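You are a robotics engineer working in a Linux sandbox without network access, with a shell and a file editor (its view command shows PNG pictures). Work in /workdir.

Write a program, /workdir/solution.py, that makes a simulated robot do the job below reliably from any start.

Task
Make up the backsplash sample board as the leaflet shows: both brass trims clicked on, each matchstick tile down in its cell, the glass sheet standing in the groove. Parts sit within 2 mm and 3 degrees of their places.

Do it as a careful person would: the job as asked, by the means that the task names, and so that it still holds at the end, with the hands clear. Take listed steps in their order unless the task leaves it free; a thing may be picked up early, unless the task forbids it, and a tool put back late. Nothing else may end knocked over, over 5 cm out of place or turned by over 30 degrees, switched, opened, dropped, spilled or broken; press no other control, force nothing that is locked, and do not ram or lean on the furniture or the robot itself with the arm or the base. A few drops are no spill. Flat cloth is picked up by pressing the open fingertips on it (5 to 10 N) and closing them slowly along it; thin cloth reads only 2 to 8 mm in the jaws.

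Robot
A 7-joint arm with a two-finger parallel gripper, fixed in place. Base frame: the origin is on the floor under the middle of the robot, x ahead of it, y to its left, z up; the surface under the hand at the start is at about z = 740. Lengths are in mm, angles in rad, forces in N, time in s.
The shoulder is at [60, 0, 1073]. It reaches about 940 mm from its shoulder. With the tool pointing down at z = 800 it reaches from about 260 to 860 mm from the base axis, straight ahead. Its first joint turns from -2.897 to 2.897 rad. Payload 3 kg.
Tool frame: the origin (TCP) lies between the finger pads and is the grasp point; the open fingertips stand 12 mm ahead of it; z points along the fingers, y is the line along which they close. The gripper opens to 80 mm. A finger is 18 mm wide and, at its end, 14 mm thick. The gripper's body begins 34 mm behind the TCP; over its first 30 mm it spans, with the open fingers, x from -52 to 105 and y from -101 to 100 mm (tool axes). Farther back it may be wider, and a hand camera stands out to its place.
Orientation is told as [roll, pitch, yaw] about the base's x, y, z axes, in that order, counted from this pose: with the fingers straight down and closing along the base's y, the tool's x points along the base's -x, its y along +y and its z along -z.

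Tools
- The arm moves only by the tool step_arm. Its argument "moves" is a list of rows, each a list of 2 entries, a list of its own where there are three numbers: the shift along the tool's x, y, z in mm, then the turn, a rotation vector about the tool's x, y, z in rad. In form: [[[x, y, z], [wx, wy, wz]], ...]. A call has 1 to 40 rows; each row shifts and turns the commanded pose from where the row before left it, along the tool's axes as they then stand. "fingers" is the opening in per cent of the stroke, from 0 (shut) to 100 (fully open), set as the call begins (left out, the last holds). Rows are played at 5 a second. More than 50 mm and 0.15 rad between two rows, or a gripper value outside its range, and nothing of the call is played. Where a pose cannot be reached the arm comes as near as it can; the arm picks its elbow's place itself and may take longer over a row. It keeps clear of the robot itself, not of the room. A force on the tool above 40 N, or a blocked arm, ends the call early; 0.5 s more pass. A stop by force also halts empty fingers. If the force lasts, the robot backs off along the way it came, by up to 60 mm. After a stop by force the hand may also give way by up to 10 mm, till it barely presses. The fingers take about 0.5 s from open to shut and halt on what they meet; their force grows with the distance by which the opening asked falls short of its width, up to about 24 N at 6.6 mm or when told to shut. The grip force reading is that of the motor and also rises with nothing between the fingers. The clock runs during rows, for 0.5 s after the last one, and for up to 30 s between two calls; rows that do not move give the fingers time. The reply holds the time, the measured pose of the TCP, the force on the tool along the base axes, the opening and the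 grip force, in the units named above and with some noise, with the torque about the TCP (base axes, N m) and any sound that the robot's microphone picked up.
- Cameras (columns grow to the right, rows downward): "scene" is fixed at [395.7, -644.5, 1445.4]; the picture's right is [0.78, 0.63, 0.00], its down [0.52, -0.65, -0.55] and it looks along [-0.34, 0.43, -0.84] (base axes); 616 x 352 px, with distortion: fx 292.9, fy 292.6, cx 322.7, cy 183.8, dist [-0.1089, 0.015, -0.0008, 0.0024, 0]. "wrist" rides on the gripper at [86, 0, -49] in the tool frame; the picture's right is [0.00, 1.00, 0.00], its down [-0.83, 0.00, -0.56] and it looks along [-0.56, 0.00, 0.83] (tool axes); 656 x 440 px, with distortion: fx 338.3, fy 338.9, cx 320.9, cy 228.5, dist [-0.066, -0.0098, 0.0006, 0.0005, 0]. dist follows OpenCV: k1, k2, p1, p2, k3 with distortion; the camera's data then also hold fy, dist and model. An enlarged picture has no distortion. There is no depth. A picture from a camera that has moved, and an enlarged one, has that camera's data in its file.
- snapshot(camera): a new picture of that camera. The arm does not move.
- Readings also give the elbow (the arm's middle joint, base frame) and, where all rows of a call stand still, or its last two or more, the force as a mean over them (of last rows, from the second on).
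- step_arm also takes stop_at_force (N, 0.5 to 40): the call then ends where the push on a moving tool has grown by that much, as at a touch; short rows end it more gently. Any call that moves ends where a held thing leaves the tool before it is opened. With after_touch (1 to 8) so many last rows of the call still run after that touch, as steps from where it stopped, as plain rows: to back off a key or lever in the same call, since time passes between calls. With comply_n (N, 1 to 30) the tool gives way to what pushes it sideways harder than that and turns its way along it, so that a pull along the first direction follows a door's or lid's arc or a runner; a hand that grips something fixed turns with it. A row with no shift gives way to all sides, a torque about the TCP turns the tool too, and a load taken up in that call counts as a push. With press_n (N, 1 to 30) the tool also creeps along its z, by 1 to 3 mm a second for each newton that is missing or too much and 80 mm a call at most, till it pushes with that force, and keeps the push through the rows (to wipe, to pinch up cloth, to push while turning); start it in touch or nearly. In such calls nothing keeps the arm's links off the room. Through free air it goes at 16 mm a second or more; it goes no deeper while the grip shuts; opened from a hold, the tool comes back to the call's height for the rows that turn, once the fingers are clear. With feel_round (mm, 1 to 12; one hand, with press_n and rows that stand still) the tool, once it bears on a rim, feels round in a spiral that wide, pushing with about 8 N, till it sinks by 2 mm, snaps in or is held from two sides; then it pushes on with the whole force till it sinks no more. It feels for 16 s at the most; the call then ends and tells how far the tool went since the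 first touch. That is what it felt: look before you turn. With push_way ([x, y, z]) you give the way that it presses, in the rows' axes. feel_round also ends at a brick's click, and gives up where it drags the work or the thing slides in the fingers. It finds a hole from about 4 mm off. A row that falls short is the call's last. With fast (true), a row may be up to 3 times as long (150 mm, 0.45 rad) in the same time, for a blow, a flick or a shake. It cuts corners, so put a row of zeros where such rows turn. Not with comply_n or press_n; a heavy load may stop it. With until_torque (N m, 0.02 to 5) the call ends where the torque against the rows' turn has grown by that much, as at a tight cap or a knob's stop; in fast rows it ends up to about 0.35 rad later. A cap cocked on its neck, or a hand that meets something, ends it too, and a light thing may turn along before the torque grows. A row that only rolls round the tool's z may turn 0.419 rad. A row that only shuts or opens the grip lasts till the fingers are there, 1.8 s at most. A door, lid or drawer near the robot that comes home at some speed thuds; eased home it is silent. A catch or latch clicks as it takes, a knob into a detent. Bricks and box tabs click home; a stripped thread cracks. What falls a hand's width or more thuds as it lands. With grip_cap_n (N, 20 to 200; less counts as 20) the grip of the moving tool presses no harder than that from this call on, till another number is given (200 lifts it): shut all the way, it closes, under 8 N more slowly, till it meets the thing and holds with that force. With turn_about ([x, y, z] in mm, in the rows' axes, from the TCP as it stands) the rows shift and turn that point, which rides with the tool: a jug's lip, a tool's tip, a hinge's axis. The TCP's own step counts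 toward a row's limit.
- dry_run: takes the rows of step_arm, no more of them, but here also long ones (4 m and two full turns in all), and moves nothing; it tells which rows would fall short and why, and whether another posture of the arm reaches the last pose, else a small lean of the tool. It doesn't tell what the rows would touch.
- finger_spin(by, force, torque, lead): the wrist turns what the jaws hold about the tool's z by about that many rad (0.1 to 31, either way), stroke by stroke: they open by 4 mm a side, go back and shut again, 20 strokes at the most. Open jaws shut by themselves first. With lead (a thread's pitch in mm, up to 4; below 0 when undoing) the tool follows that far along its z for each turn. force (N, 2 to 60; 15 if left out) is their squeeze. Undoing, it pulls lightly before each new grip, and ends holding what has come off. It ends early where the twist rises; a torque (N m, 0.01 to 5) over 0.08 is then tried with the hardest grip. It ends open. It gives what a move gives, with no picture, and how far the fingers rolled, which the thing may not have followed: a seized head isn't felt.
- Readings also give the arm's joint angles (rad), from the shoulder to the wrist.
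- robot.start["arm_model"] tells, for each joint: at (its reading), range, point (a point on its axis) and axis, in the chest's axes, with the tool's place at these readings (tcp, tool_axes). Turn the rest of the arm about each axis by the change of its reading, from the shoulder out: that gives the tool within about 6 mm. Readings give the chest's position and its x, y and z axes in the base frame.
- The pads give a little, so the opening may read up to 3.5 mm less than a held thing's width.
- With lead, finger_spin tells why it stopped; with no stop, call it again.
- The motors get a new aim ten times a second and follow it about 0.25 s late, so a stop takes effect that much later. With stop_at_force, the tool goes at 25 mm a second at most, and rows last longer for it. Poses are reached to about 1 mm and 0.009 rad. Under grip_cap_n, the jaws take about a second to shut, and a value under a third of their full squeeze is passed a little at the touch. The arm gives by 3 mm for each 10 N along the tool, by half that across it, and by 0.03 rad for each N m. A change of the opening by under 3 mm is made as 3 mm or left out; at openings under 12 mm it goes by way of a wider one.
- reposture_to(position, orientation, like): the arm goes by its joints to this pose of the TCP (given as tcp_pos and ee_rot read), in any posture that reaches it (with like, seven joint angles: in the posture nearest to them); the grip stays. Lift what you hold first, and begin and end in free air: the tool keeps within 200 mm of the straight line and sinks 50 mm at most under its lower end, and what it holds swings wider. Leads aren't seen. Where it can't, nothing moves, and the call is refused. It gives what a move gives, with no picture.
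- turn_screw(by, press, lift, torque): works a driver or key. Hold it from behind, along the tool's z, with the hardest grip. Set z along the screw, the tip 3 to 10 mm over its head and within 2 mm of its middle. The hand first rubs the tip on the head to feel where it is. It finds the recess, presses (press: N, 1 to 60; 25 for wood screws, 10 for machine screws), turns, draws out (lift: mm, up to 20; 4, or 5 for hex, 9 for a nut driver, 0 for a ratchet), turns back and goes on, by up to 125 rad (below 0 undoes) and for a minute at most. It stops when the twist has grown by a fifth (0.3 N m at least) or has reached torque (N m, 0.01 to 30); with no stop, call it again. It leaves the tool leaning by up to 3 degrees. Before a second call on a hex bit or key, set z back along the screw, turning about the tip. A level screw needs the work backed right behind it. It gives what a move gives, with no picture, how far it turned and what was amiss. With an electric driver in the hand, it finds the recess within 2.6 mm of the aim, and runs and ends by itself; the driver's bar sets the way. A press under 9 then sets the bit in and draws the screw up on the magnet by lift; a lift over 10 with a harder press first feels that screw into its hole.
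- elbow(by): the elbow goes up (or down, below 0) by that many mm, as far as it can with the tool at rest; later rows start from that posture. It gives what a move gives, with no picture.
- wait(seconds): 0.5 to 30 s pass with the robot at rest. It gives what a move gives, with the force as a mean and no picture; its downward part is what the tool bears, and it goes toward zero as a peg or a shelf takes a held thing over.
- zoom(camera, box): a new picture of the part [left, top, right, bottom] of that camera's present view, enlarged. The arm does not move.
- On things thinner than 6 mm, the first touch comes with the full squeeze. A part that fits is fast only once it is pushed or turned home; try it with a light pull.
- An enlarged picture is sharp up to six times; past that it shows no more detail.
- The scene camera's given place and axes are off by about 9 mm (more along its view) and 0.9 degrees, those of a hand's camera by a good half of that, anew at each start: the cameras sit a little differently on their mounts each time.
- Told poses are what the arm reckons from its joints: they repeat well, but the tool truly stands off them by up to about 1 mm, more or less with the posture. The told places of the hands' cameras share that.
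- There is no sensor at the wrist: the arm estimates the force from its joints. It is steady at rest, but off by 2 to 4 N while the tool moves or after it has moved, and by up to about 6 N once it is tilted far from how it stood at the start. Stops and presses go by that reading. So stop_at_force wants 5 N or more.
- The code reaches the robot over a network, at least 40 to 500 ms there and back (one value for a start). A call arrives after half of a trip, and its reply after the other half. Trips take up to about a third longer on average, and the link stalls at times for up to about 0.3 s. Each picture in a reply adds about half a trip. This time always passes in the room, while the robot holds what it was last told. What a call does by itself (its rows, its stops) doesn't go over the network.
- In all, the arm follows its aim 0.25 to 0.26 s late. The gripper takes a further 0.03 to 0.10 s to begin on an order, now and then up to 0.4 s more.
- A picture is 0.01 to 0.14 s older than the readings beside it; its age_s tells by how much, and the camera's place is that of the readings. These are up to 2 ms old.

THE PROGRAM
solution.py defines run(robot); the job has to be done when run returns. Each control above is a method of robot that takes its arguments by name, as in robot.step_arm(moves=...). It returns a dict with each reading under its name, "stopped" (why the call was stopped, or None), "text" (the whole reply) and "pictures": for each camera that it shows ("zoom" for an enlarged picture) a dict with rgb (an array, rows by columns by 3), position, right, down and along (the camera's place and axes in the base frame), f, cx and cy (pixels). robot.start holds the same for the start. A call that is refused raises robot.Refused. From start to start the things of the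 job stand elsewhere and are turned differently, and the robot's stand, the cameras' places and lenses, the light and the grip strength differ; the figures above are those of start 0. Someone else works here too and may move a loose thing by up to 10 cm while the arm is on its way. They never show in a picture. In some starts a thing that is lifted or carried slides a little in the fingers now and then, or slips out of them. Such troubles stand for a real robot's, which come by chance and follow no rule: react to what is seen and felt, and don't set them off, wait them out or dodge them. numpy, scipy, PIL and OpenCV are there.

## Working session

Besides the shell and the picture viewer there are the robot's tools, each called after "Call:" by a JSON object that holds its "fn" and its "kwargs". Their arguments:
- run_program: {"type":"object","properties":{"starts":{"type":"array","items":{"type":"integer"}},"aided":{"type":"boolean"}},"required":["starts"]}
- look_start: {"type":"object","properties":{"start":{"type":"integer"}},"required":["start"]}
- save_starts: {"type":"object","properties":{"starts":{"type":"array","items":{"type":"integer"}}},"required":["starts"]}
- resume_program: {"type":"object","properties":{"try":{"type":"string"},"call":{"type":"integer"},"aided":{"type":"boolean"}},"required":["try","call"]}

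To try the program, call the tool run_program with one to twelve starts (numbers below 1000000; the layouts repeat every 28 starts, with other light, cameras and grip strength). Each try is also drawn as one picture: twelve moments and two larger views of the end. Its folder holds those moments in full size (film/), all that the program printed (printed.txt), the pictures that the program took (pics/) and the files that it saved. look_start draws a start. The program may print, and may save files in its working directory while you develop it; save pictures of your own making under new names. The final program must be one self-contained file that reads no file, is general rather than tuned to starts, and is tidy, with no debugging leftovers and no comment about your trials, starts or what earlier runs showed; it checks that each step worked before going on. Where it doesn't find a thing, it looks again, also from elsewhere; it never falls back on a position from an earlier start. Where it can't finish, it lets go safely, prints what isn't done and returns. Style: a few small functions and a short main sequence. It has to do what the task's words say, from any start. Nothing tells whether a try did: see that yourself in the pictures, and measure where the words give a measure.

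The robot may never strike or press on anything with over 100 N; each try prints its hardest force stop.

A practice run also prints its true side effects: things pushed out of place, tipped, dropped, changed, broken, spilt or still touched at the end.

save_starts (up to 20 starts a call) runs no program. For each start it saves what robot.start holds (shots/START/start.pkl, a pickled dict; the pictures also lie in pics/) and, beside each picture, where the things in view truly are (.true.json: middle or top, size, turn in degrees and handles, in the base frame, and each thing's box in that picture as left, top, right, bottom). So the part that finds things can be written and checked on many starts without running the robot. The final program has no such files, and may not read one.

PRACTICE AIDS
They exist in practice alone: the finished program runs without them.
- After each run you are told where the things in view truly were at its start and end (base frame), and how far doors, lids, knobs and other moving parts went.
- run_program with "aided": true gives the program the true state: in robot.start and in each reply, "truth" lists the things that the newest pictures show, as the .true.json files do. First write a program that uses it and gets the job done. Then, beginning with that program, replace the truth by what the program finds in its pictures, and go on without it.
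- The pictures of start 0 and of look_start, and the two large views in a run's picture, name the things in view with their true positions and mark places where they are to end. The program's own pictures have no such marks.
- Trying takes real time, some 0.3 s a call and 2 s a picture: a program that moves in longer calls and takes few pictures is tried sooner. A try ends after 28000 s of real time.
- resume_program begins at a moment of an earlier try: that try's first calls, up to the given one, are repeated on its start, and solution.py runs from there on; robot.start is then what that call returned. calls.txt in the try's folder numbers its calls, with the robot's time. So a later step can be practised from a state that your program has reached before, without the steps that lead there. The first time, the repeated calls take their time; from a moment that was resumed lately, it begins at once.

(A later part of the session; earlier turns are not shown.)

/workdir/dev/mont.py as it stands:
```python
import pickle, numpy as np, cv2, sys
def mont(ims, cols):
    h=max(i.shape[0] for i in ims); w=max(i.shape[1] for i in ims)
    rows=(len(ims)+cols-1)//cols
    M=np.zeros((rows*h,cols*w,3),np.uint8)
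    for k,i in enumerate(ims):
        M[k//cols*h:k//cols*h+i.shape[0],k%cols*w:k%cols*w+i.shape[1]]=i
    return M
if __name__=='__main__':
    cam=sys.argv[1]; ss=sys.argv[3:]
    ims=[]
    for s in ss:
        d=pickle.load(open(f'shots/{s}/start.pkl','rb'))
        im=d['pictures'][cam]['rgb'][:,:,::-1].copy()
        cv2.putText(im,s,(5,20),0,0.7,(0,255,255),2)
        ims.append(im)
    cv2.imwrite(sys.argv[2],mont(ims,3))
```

View /workdir/v/a.png

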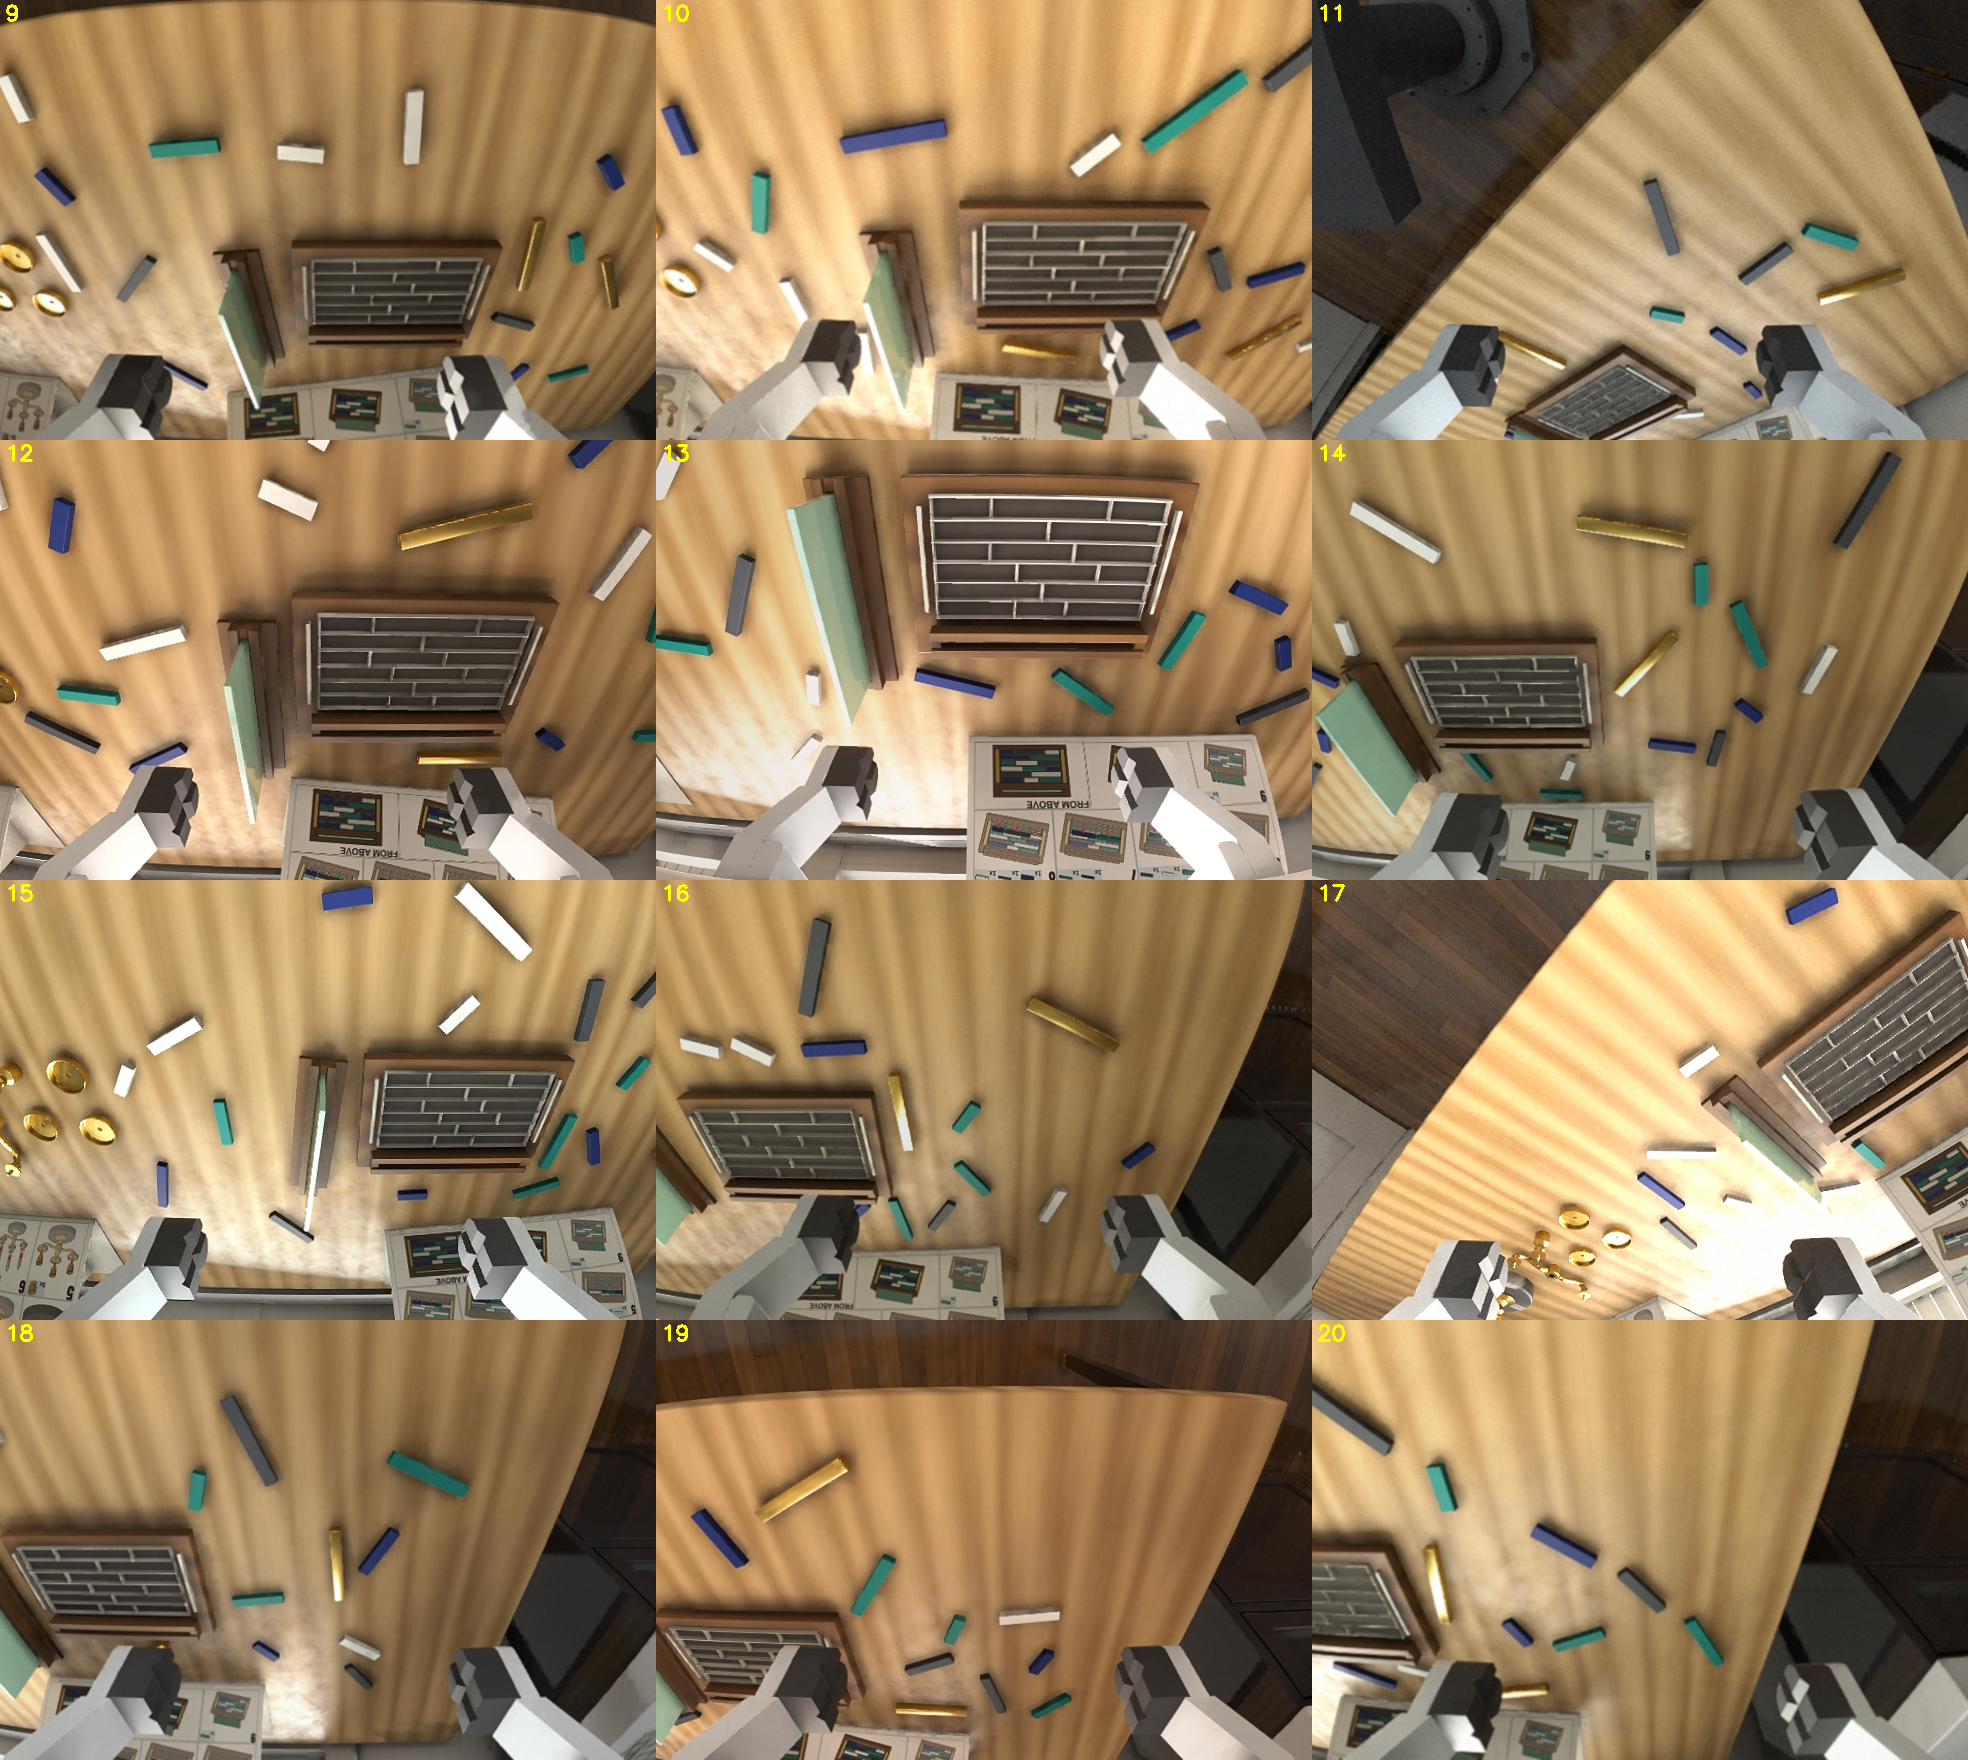

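View /workdir/v/b.png

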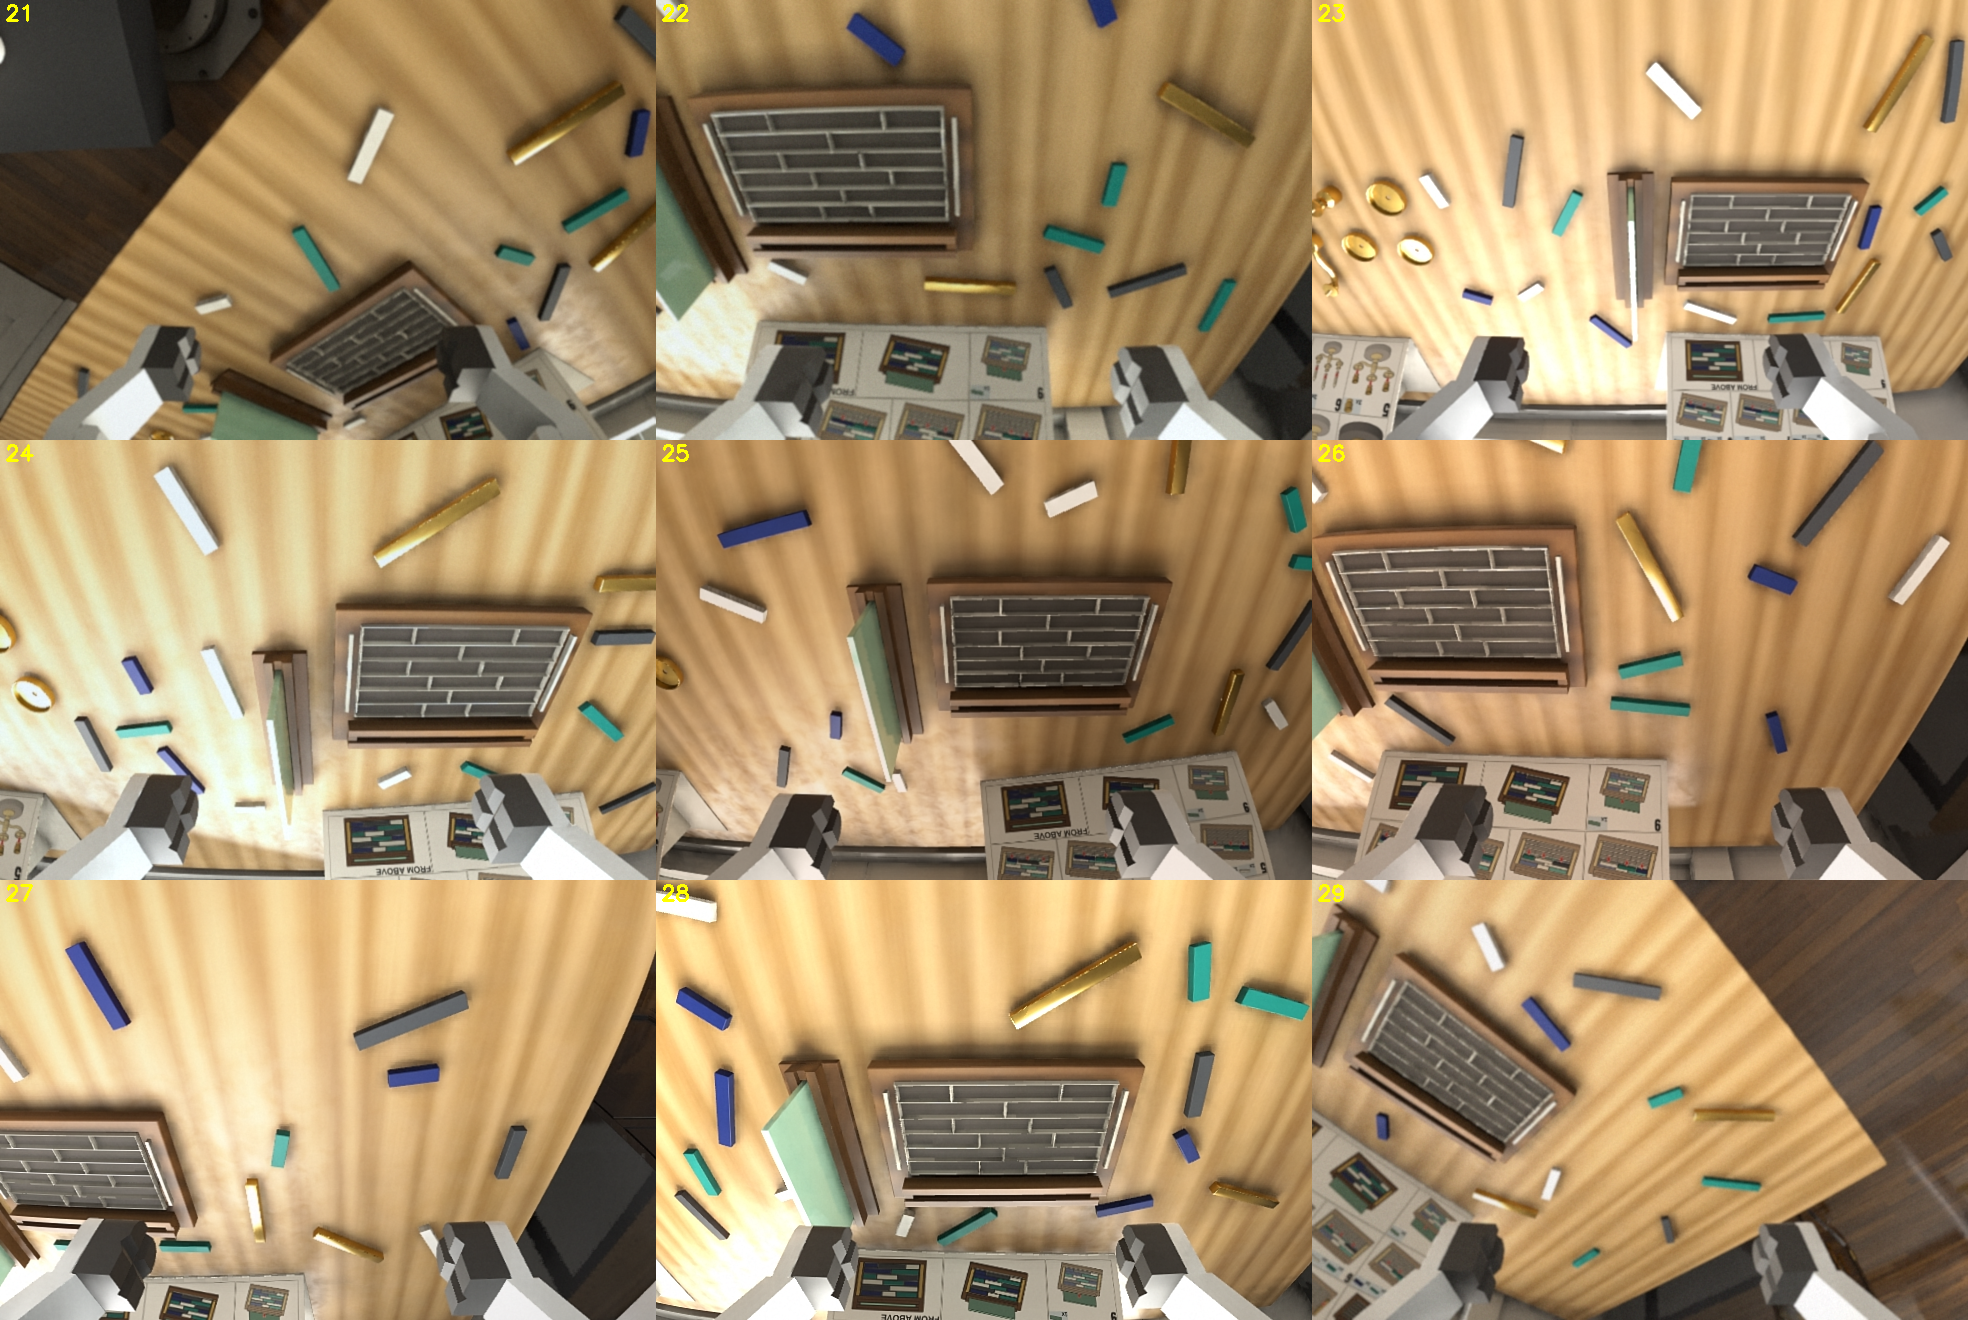

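```bash
cd /workdir; cat > dev/base.py <<'E'
import numpy as np, cv2, pickle
from scipy.spatial.transform import Rotation as Rot
R0=np.diag([-1.,1.,-1.])
def rot_of(rpy): return Rot.from_euler('xyz',rpy).as_matrix()@R0
def pose_R(yaw,pitch=0.,roll=0.): return rot_of([roll,pitch,yaw])
class Arm:
    def __init__(s,robot):
        s.r=robot; s.last=robot.start; s.n=0
    @property
    def p(s): return np.array(s.last['tcp_pos'],float)
    @property
    def R(s): return rot_of(s.last['ee_rot'])
    def rows(s,p0,R0_,p1,R1,step=45,turn=0.14):
        rv=Rot.from_matrix(R0_.T@R1).as_rotvec()
        n=max(1,int(np.ceil(max(np.linalg.norm(p1-p0)/step,np.linalg.norm(rv)/turn))))
        out=[]; R=R0_; dR=Rot.from_rotvec(rv/n).as_matrix()
        for i in range(n):
            out.append([(R.T@(p1-p0)/n).tolist(),(rv/n).tolist()]); R=R@dR
        return out
    def go(s,p,R,step=45,turn=0.14,hold=0,**kw):
        rows=s.rows(s.p,s.R,np.array(p,float),R,step,turn)+[[[0,0,0],[0,0,0]]]*hold
        s.last=s.r.step_arm(moves=rows,**kw)
        print('go',np.round(p,1),'->',s.last['tcp_pos'],s.last['ee_rot'],'t',s.last['t'],'F',s.last['force'],'w',s.last['width'],s.last['stopped'],list(s.last['pictures']))
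        return s.last
    def save(s,name,rep):
        pickle.dump({k:v for k,v in rep.items()},open(name+'.pkl','wb'))
def cam_pose(target,dist,yaw,pitch):
    R=pose_R(yaw,pitch)
    along=R@np.array([-0.5626,0,0.8267])
    cam=np.array(target,float)-dist*along
    return cam-R@np.array([86.,0,-49]),R
E
cat dev/base.py > solution.py; cat >> solution.py <<'E'
def run(robot):
    a=Arm(robot)
    print(robot.start.get('truth'))
    p,R=cam_pose([900,-20,820],400,0,-0.45)
    r=a.go(p,R); print(r['text']); a.save('leaf',r)
    for i,b in enumerate([[160,130,500,440],[160,130,330,280],[330,130,500,280],[160,280,330,440],[330,280,500,440]]):
        z=robot.zoom(camera='wrist',box=b); a.save(f'leafz{i}',z); print(z['text'])
    p,R=cam_pose([610,0,750],260,0,0.598)
    r=a.go(p,R); a.save('board',r)
    z=robot.zoom(camera='wrist',box=[150,100,500,340]); a.save('boardz',z)
    z=robot.snapshot(camera='wrist'); print(z['text'])
E
```

```text
(no output)
```

Call:
{"fn": "run_program", "kwargs": {"starts": [0], "aided": true}}

```text
start 0: the program ran to its end; ended at 10 s after 9 calls; force stops 0; side effects: none; picture: runs/004_start0/film.png
truly, at the start (base frame, mm): medium matchstick tile middle [451.0, 246.0, 745.0], turned 81.0 degrees; short matchstick tile middle [690.0, -265.0, 745.0], turned 112.0 degrees; medium matchstick tile middle [722.0, 166.0, 745.0], turned 106.0 degrees; long matchstick tile middle [541.0, -422.0, 745.0], turned -23.0 degrees; long matchstick tile middle [361.0, 382.0, 745.0], turned 173.0 degrees; short matchstick tile middle [620.0, 216.0, 745.0], turned -143.0 degrees; medium matchstick tile middle [661.0, -379.0, 745.0], turned -1.0 degrees; medium matchstick tile middle [362.0, -273.0, 745.0], turned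 -108.0 degrees; medium matchstick tile middle [539.0, 200.0, 745.0], turned -171.0 degrees; medium matchstick tile middle [547.0, 418.0, 745.0], turned 162.0 degrees; short matchstick tile middle [427.0, 163.0, 745.0], turned 16.0 degrees; long matchstick tile middle [761.0, -44.0, 745.0], turned -49.0 degrees; long matchstick tile middle [565.0, -303.0, 745.0], turned -22.0 degrees; short matchstick tile middle [753.0, -127.0, 745.0], turned -21.0 degrees; long matchstick tile middle [749.0, -424.0, 745.0], turned 15.0 degrees; short matchstick tile middle [453.0, -278.0, 745.0], turned 51.0 degrees
truly, at the end (base frame, mm): medium matchstick tile middle [451.0, 246.0, 745.0], turned 81.0 degrees; short matchstick tile middle [690.0, -265.0, 745.0], turned 112.0 degrees; medium matchstick tile middle [722.0, 166.0, 745.0], turned 106.0 degrees; long matchstick tile middle [541.0, -422.0, 745.0], turned -23.0 degrees; long matchstick tile middle [361.0, 382.0, 745.0], turned 173.0 degrees; short matchstick tile middle [620.0, 216.0, 745.0], turned -143.0 degrees; medium matchstick tile middle [661.0, -379.0, 745.0], turned -1.0 degrees; medium matchstick tile middle [362.0, -273.0, 745.0], turned -108.0 degrees; medium matchstick tile middle [539.0, 200.0, 745.0], turned -171.0 degrees; medium matchstick tile middle [547.0, 418.0, 745.0], turned 162.0 degrees; short matchstick tile middle [427.0, 163.0, 745.0], turned 16.0 degrees; long matchstick tile middle [761.0, -44.0, 745.0], turned -49.0 degrees; long matchstick tile middle [565.0, -303.0, 745.0], turned -22.0 degrees; short matchstick tile middle [753.0, -127.0, 745.0], turned -21.0 degrees; long matchstick tile middle [749.0, -424.0, 745.0], turned 15.0 degrees; short matchstick tile middle [453.0, -278.0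, 745.0], turned 51.0 degrees
entre': [620.0, 216.0, 745.0], 'size': [48.0, 15.0, 10.0], 'yaw': -143.0, 'tilt': 0, 'foot_top_z': [740.0, 750.0]}, {'name': 'medium matchstick tile', 'centre': [661.0, -379.0, 745.0], 'size': [74.0, 15.0, 10.0], 'yaw': -1.0, 'tilt': 0, 'foot_top_z': [740.0, 750.0]}, {'name': 'medium matchstick tile', 'centre': [362.0, -273.0, 745.0], 'size': [74.0, 15.0, 10.0], 'yaw': -108.0, 'tilt': 0, 'foot_top_z': [740.0, 750.0]}, {'name': 'medium matchstick tile', 'centre': [539.0, 200.0, 745.0], 'size': [74.0, 15.0, 10.0], 'yaw': -171.0, 'tilt': 0, 'foot_top_z': [740.0, 750.0]}, {'name': 'medium matchstick tile', 'centre': [547.0, 418.0, 745.0], 'size': [74.0, 15.0, 10.0], 'yaw': 162.0, 'tilt': 0, 'foot_top_z': [740.0, 750.0]}, {'name': 'short matchstick tile', 'centre': [427.0, 163.0, 745.0], 'size': [48.0, 15.0, 10.0], 'yaw': 16.0, 'tilt': 0, 'foot_top_z': [740.0, 750.0]}, {'name': 'long matchstick tile', 'centre': [761.0, -44.0, 745.0], 'size': [100.0, 15.0, 10.0], 'yaw': -49.0, 'tilt': 0, 'foot_top_z': [740.0, 750.0]}, {'name': 'long matchstick tile', 'centre': [565.0, -303.0, 745.0], 'size': [100.0, 15.0, 10.0], 'yaw': -22.0, 'tilt': 0, 'foot_top_z': [740.0, 750.0]}, {'name': 'short matchstick tile', 'centre': [753.0, -127.0, 745.0], 'size': [48.0, 15.0, 10.0], 'yaw': -21.0, 'tilt': 0, 'foot_top_z': [740.0, 750.0]}, {'name': 'long matchstick tile', 'centre': [749.0, -424.0, 745.0], 'size': [100.0, 15.0, 10.0], 'yaw': 15.0, 'tilt': 0, 'foot_top_z': [740.0, 750.0]}, {'name': 'short matchstick tile', 'centre': [453.0, -278.0, 745.0], 'size': [48.0, 15.0, 10.0], 'yaw': 51.0, 'tilt': 0, 'foot_top_z': [740.0, 750.0]}]
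go [ 652.3  -20.  1013.2] -> [652.5, -19.4, 1013.4] [0.0, -0.449, 0.003] t 2.2 F [0.4, -0.1, 1.7] w 80.0 None []
t: 2.2
tcp_pos: [652.5, -19.4, 1013.4]
ee_rot: [0.0, -0.449, 0.003]
force: [0.4, -0.1, 1.7]
torque: [-0.01, 0.13, -0.09]
width: 80.0
grasp_force: 0.0
joint angles: [0.138, 0.056, -0.168, 2.327, 0.075, 0.311, -0.096]
elbow: [160.2, 0.1, 1383.6]
joints allow a turn about the tool's z of: [2.094, -3.491]
chest position: [-0.0, 0.1, 1072.9]
chest axes: [[1.0, 0.0, 0.0001], [0.0, 1.0, 0.0], [-0.0001, 0.0, 1.0]]
1.37 times; it has an f, cx and cy of its own
2.90 times; it has an f, cx and cy of its own
2.89 times; it has an f, cx and cy of its own
2.60 times; it has an f, cx and cy of its own
2.59 times; it has an f, cx and cy of its own
go [653.6   0.  921.1] -> [653.3, -0.1, 921.1] [0.0, 0.597, -0.002] t 8.5 F [0.6, 0.1, 1.2] w 80.0 None []
taken
```

```bash
cd /workdir; ls -R runs/004_start0 | head -60; cat runs/004_start0/calls.txt | cut -c1-200; python3 -c "
import pickle
for n in ['leaf','leafz0','boardz']:
  d=pickle.load(open(f'runs/004_start0/{n}.pkl','rb'))
  print(n,list(d))
  for c,p in d['pictures'].items(): print(c,{a:(b if a!='rgb' else b.shape) for a,b in p.items()})
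"
```

```text
runs/004_start0:
board.pkl
boardz.pkl
calls.txt
film
film.png
leaf.pkl
leafz0.pkl
leafz1.pkl
leafz2.pkl
leafz3.pkl
leafz4.pkl
pics
printed.txt
solution.py

runs/004_start0/film:
00_0s.png
01_0s.png
02_0s.png
03_6s.png
04_6s.png
05_6s.png
06_6s.png
07_6s.png
08_6s.png
09_10s.png
10_10s.png
11_10s.png

runs/004_start0/pics:
000_scene.json
000_scene.png
000_wrist.json
000_wrist.png
002_zoom.json
002_zoom.png
003_zoom.json
003_zoom.png
004_zoom.json
004_zoom.png
005_zoom.json
005_zoom.png
006_zoom.json
006_zoom.png
009_zoom.json
009_zoom.png
010_wrist.json
010_wrist.png
1 2.2 s step_arm
2 2.7 s zoom
3 3.4 s zoom
4 4.2 s zoom
5 5.0 s zoom
6 5.7 s zoom
7 8.5 s step_arm
8 9.0 s zoom
9 9.7 s snapshot
leaf ['stopped', 'text', 't', 'tcp_pos', 'ee_rot', 'force', 'torque', 'width', 'grasp_force', 'joint angles', 'elbow', "joints allow a turn about the tool's z of", 'chest position', 'chest axes', 'truth', 'pictures']
leafz0 ['stopped', 'text', '1.37 times; it has an f, cx and cy of its own', 'truth', 'pictures']
zoom {'position': array([ 554.3,  -20.1, 1020.2]), 'right': array([-0.0037,  1.    , -0.0014]), 'down': array([0.4987, 0.003 , 0.8668]), 'along': array([ 0.8668,  0.0025, -0.4987]), 'f': 463.5, 'cx': 314.4, 'cy': 138.4, 'age_s': 0.124, 'rgb': (444, 656, 3)}
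boardz ['stopped', 'text', '1.80 times; it has an f, cx and cy of its own', 'truth', 'pictures']
zoom {'position': array([ 6.108e+02, -4.000e-01,  1.010e+03]), 'right': array([1.8e-03, 1.0e+00, 9.0e-04]), 'down': array([ 1.0e+00, -1.8e-03,  7.0e-04]), 'along': array([ 7.e-04,  9.e-04, -1.e+00]), 'f': 607.8, 'cx': 320.2, 'cy': 238.1, 'age_s': 0.129, 'rgb': (444, 656, 3)}
```

```bash
cd /workdir; python3 - <<'E'
import cv2,sys
sys.path.insert(0,'dev')
from mont import mont
ims=[cv2.imread(f'runs/004_start0/pics/00{i}_zoom.png')[::-1,::-1] for i in (6,5,4,3,2)]+[cv2.imread('runs/004_start0/pics/009_zoom.png')[::-1,::-1]]
cv2.imwrite('v/a.png',mont(ims,2))
E
```

```text
(no output)
```

View /workdir/v/a.png

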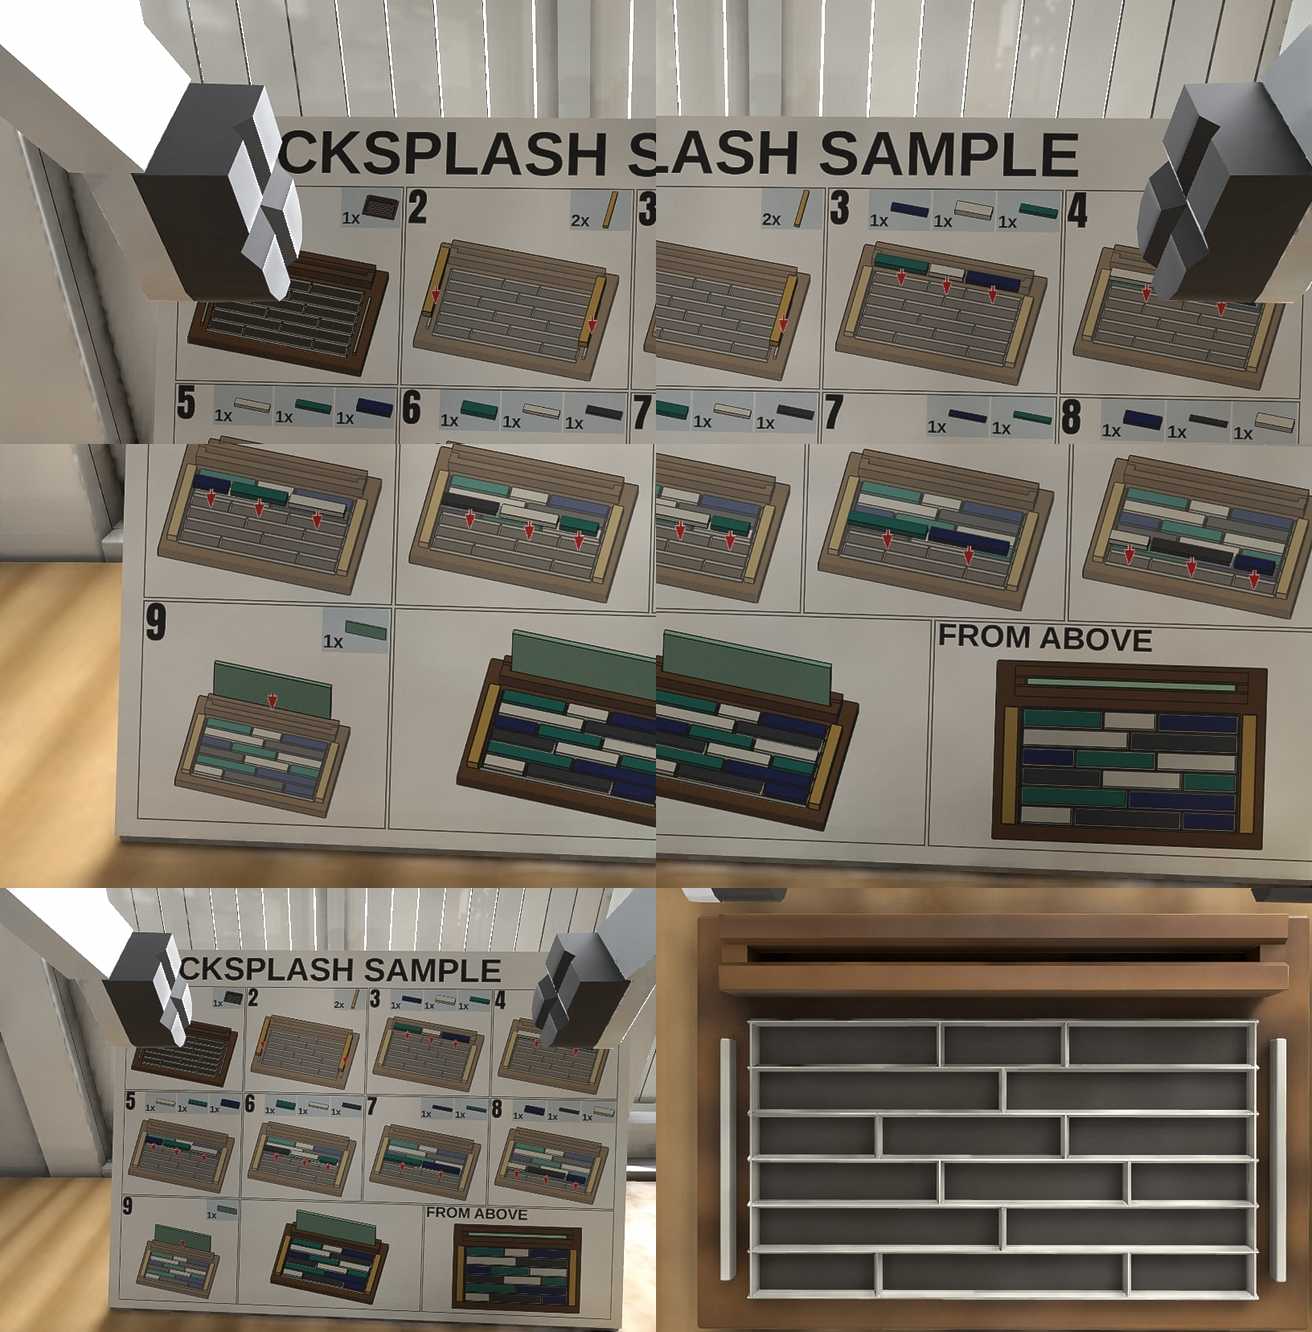

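```bash
cd /workdir; cat >> dev/base.py <<'E'
def ray(pic,uv):
    uv=np.array(uv,float).reshape(-1,1,2)
    K=np.array([[pic['f'],0,pic['cx']],[0,pic.get('fy',pic['f']),pic['cy']],[0,0,1]])
    n=cv2.undistortPoints(uv,K,np.array(pic.get('dist',np.zeros(5)),float)).reshape(-1,2)
    return n[:,:1]*pic['right']+n[:,1:]*pic['down']+pic['along']
def on_z(pic,uv,z):
    d=ray(pic,uv); return pic['position']+d*((z-pic['position'][2])/d[:,2:])
E
python3 - <<'E'
import sys,pickle; sys.path.insert(0,'dev')
from base import *
w=pickle.load(open('shots/0/start.pkl','rb'))['pictures']['wrist']
print(on_z(w,[[245,162],[328,108],[435,291],[497,305]],750).round())
print(on_z(w,[[65,238],[120,335]],838).round())
z=pickle.load(open('runs/004_start0/boardz.pkl','rb'))['pictures']['zoom']
print(on_z(z,[[656-96,444-134],[656-598,444-134],[656-96,444-410],[656-598,444-410]],757).round(1))
E
cat dev/base.py > solution.py; cat >> solution.py <<'E'
def run(robot):
    a=Arm(robot); data=[]
    def shot(name,target,dist,yaw,pitch,boxes):
        p,R=cam_pose(target,dist,yaw,pitch)
        r=a.go(p,R,hold=2)
        for b in boxes:
            z=robot.zoom(camera='wrist',box=b)
            data.append(dict(name=name,pic=z['pictures']['zoom'],state={k:v for k,v in r.items() if k!='pictures'}))
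    C=[321,228]
    def box(k,du=0,dv=0): return [C[0]+du-328/k,C[1]+dv-220/k,C[0]+du+328/k,C[1]+dv+220/k]
    for yaw,pitch in [(0,0.598),(0,0),(0.8,0),(1.57,0),(-0.8,0.2),(0,-0.3),(-1.57,0.1)]:
        shot('board',[595,-10,750],300,yaw,pitch,[box(2)])
    shot('rail',[550,100,755],200,0,-0.4,[box(6)])
    shot('rail',[550,100,755],220,1.57,-0.3,[box(6)])
    shot('groove',[670,100,760],220,-1.57,-0.3,[box(5)])
    shot('trim',[450,50,745],200,0,0.598,[box(2.5)])
    shot('trim',[470,10,745],200,2.2-np.pi,-0.5,[box(4)])
    shot('trim',[450,50,745],200,0.6,-0.4,[box(2.5)])
    shot('glass',[620,-190,790],350,0,0.2,[box(1.5)])
    shot('glass',[620,-190,790],350,-1.2,-0.1,[box(1.5)])
    r=a.go([500,100,950],pose_R(0),fingers=100)
    for f in (100,40,18,0):
        r=a.go([500,100,950],pose_R(0),fingers=f,hold=4)
        z=robot.zoom(camera='wrist',box=[80,120,560,440] if f>50 else [200,280,440,440])
        data.append(dict(name='fingers',pic=z['pictures']['zoom'],state={k:v for k,v in r.items() if k!='pictures'}))
    pickle.dump(data,open('data.pkl','wb'))
E
```

```text
[[475.   0. 750.]
 [412.  98. 750.]
 [688. 267. 750.]
 [721. 377. 750.]]
[[ 523. -190.  838.]
 [ 686. -184.  838.]]
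[[ 641.1   99.6  757. ]
 [ 640.7 -109.3  757. ]
 [ 526.2   99.8  757. ]
 [ 525.9 -109.1  757. ]]
```

Call:
{"fn": "run_program", "kwargs": {"starts": [0]}}

```text
start 0: the program ran to its end; ended at 82 s after 39 calls; force stops 0; side effects: none; picture: runs/005_start0/film.png
truly, at the start (base frame, mm): medium matchstick tile middle [451.0, 246.0, 745.0], turned 81.0 degrees; short matchstick tile middle [690.0, -265.0, 745.0], turned 112.0 degrees; medium matchstick tile middle [722.0, 166.0, 745.0], turned 106.0 degrees; long matchstick tile middle [541.0, -422.0, 745.0], turned -23.0 degrees; long matchstick tile middle [361.0, 382.0, 745.0], turned 173.0 degrees; short matchstick tile middle [620.0, 216.0, 745.0], turned -143.0 degrees; medium matchstick tile middle [661.0, -379.0, 745.0], turned -1.0 degrees; medium matchstick tile middle [362.0, -273.0, 745.0], turned -108.0 degrees; medium matchstick tile middle [539.0, 200.0, 745.0], turned -171.0 degrees; medium matchstick tile middle [547.0, 418.0, 745.0], turned 162.0 degrees; short matchstick tile middle [427.0, 163.0, 745.0], turned 16.0 degrees; long matchstick tile middle [761.0, -44.0, 745.0], turned -49.0 degrees; long matchstick tile middle [565.0, -303.0, 745.0], turned -22.0 degrees; short matchstick tile middle [753.0, -127.0, 745.0], turned -21.0 degrees; long matchstick tile middle [749.0, -424.0, 745.0], turned 15.0 degrees; short matchstick tile middle [453.0, -278.0, 745.0], turned 51.0 degrees
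truly, at the end (base frame, mm): medium matchstick tile middle [451.0, 246.0, 745.0], turned 81.0 degrees; short matchstick tile middle [690.0, -265.0, 745.0], turned 112.0 degrees; medium matchstick tile middle [722.0, 166.0, 745.0], turned 106.0 degrees; long matchstick tile middle [541.0, -422.0, 745.0], turned -23.0 degrees; long matchstick tile middle [361.0, 382.0, 745.0], turned 173.0 degrees; short matchstick tile middle [620.0, 216.0, 745.0], turned -143.0 degrees; medium matchstick tile middle [661.0, -379.0, 745.0], turned -1.0 degrees; medium matchstick tile middle [362.0, -273.0, 745.0], turned -108.0 degrees; medium matchstick tile middle [539.0, 200.0, 745.0], turned -171.0 degrees; medium matchstick tile middle [547.0, 418.0, 745.0], turned 162.0 degrees; short matchstick tile middle [427.0, 163.0, 745.0], turned 16.0 degrees; long matchstick tile middle [761.0, -44.0, 745.0], turned -49.0 degrees; long matchstick tile middle [565.0, -303.0, 745.0], turned -22.0 degrees; short matchstick tile middle [753.0, -127.0, 745.0], turned -21.0 degrees; long matchstick tile middle [749.0, -424.0, 745.0], turned 15.0 degrees; short matchstick tile middle [453.0, -278.0, 745.0], turned 51.0 degrees
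go [638.6 -10.  961.1] -> [638.4, -9.5, 961.1] [0.002, 0.6, 0.0] t 2.6 F [0.7, 0.3, 2.0] w 80.0 None []
go [512.2 -10.  949. ] -> [512.1, -10.2, 948.7] [-0.003, -0.003, 0.003] t 5.8 F [1.3, 0.0, 0.9] w 80.0 None []
go [537.3 -69.4 949. ] -> [537.5, -69.4, 949.2] [0.003, -0.004, 0.801] t 9.1 F [0.2, -0.2, 0.4] w 80.0 None []
go [594.9 -92.8 949. ] -> [595.1, -92.5, 948.8] [0.0, 0.007, 1.567] t 12.4 F [-0.1, 0.8, 0.6] w 80.0 None []
go [566.   19.8 961.5] -> [566.2, 19.7, 962.2] [0.0, 0.202, -0.801] t 17.9 F [0.3, 0.0, 0.8] w 80.0 None []
go [457.1 -10.  915.7] -> [456.3, -10.5, 914.9] [0.003, -0.304, 0.002] t 21.4 F [0.7, -1.2, 1.7] w 80.0 None []
go [595.   52.5 956.3] -> [595.8, 52.5, 956.3] [0.002, 0.096, -1.571] t 26.1 F [0.6, 0.1, 1.4] w 80.0 None []
go [480.3 100.  851.8] -> [480.3, 100.0, 852.3] [0.002, -0.398, -0.002] t 30.6 F [0.9, 0.2, 1.8] w 80.0 None []
go [549.9  24.6 870.8] -> [549.9, 24.3, 870.9] [0.0, -0.299, 1.569] t 36.7 F [0.7, 1.0, 1.9] w 80.0 None []
go [669.9 175.4 875.8] -> [669.7, 176.3, 875.4] [-0.005, -0.3, -1.566] t 43.5 F [0.4, -1.7, 0.4] w 80.0 None []
go [493.6  50.  856.1] -> [494.2, 49.7, 855.7] [0.0, 0.599, -0.002] t 48.2 F [2.1, 0.7, 0.9] w 80.0 None []
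go [423.5  73.9 834.4] -> [423.7, 74.6, 834.3] [0.002, -0.504, -0.941] t 54.2 F [1.4, -1.4, 0.3] w 80.0 None []
go [392.4  10.6 841.8] -> [392.1, 10.9, 840.8] [0.0, -0.4, 0.597] t 59.7 F [-0.1, 0.7, 2.2] w 80.0 None []
go [ 559.  -190.  1047.6] -> [559.6, -190.9, 1047.7] [0.002, 0.197, 0.0] t 64.1 F [-0.1, -0.4, 1.2] w 80.0 None []
go [ 571.3  -64.8 1018.1] -> [570.2, -65.2, 1018.0] [0.0, -0.096, -1.199] t 68.0 F [1.1, -0.6, 1.3] w 80.0 None []
go [500 100 950] -> [500.1, 99.8, 949.7] [-0.003, 0.0, 0.007] t 71.5 F [1.9, -0.4, 1.7] w 80.0 None []
go [500 100 950] -> [500.1, 99.8, 949.7] [-0.002, 0.0, -0.005] t 73.4 F [0.8, 0.0, 0.9] w 80.0 None []
go [500 100 950] -> [499.4, 100.5, 950.1] [0.002, 0.005, 0.002] t 76.1 F [1.4, -1.1, 1.2] w 32.1 None []
go [500 100 950] -> [501.0, 100.0, 950.4] [0.002, -0.004, 0.0] t 78.8 F [0.7, 0.6, 0.9] w 14.3 None []
go [500 100 950] -> [499.7, 100.2, 950.3] [0.002, -0.004, 0.0] t 81.5 F [0.7, -0.7, 1.3] w 0.0 None []
```

```bash
cd /workdir; python3 - <<'E'
import cv2,sys,pickle
sys.path.insert(0,'dev')
from mont import mont
D=pickle.load(open('runs/005_start0/data.pkl','rb'))
ims=[d['pic']['rgb'][::-1,::-1,::-1] for d in D]
cv2.imwrite('v/a.png',mont([ims[i] for i in (1,3,7,8,9,10,11,12)],2))
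cv2.imwrite('v/b.png',mont(ims[13:],2))
E
```

```text
(no output)
```

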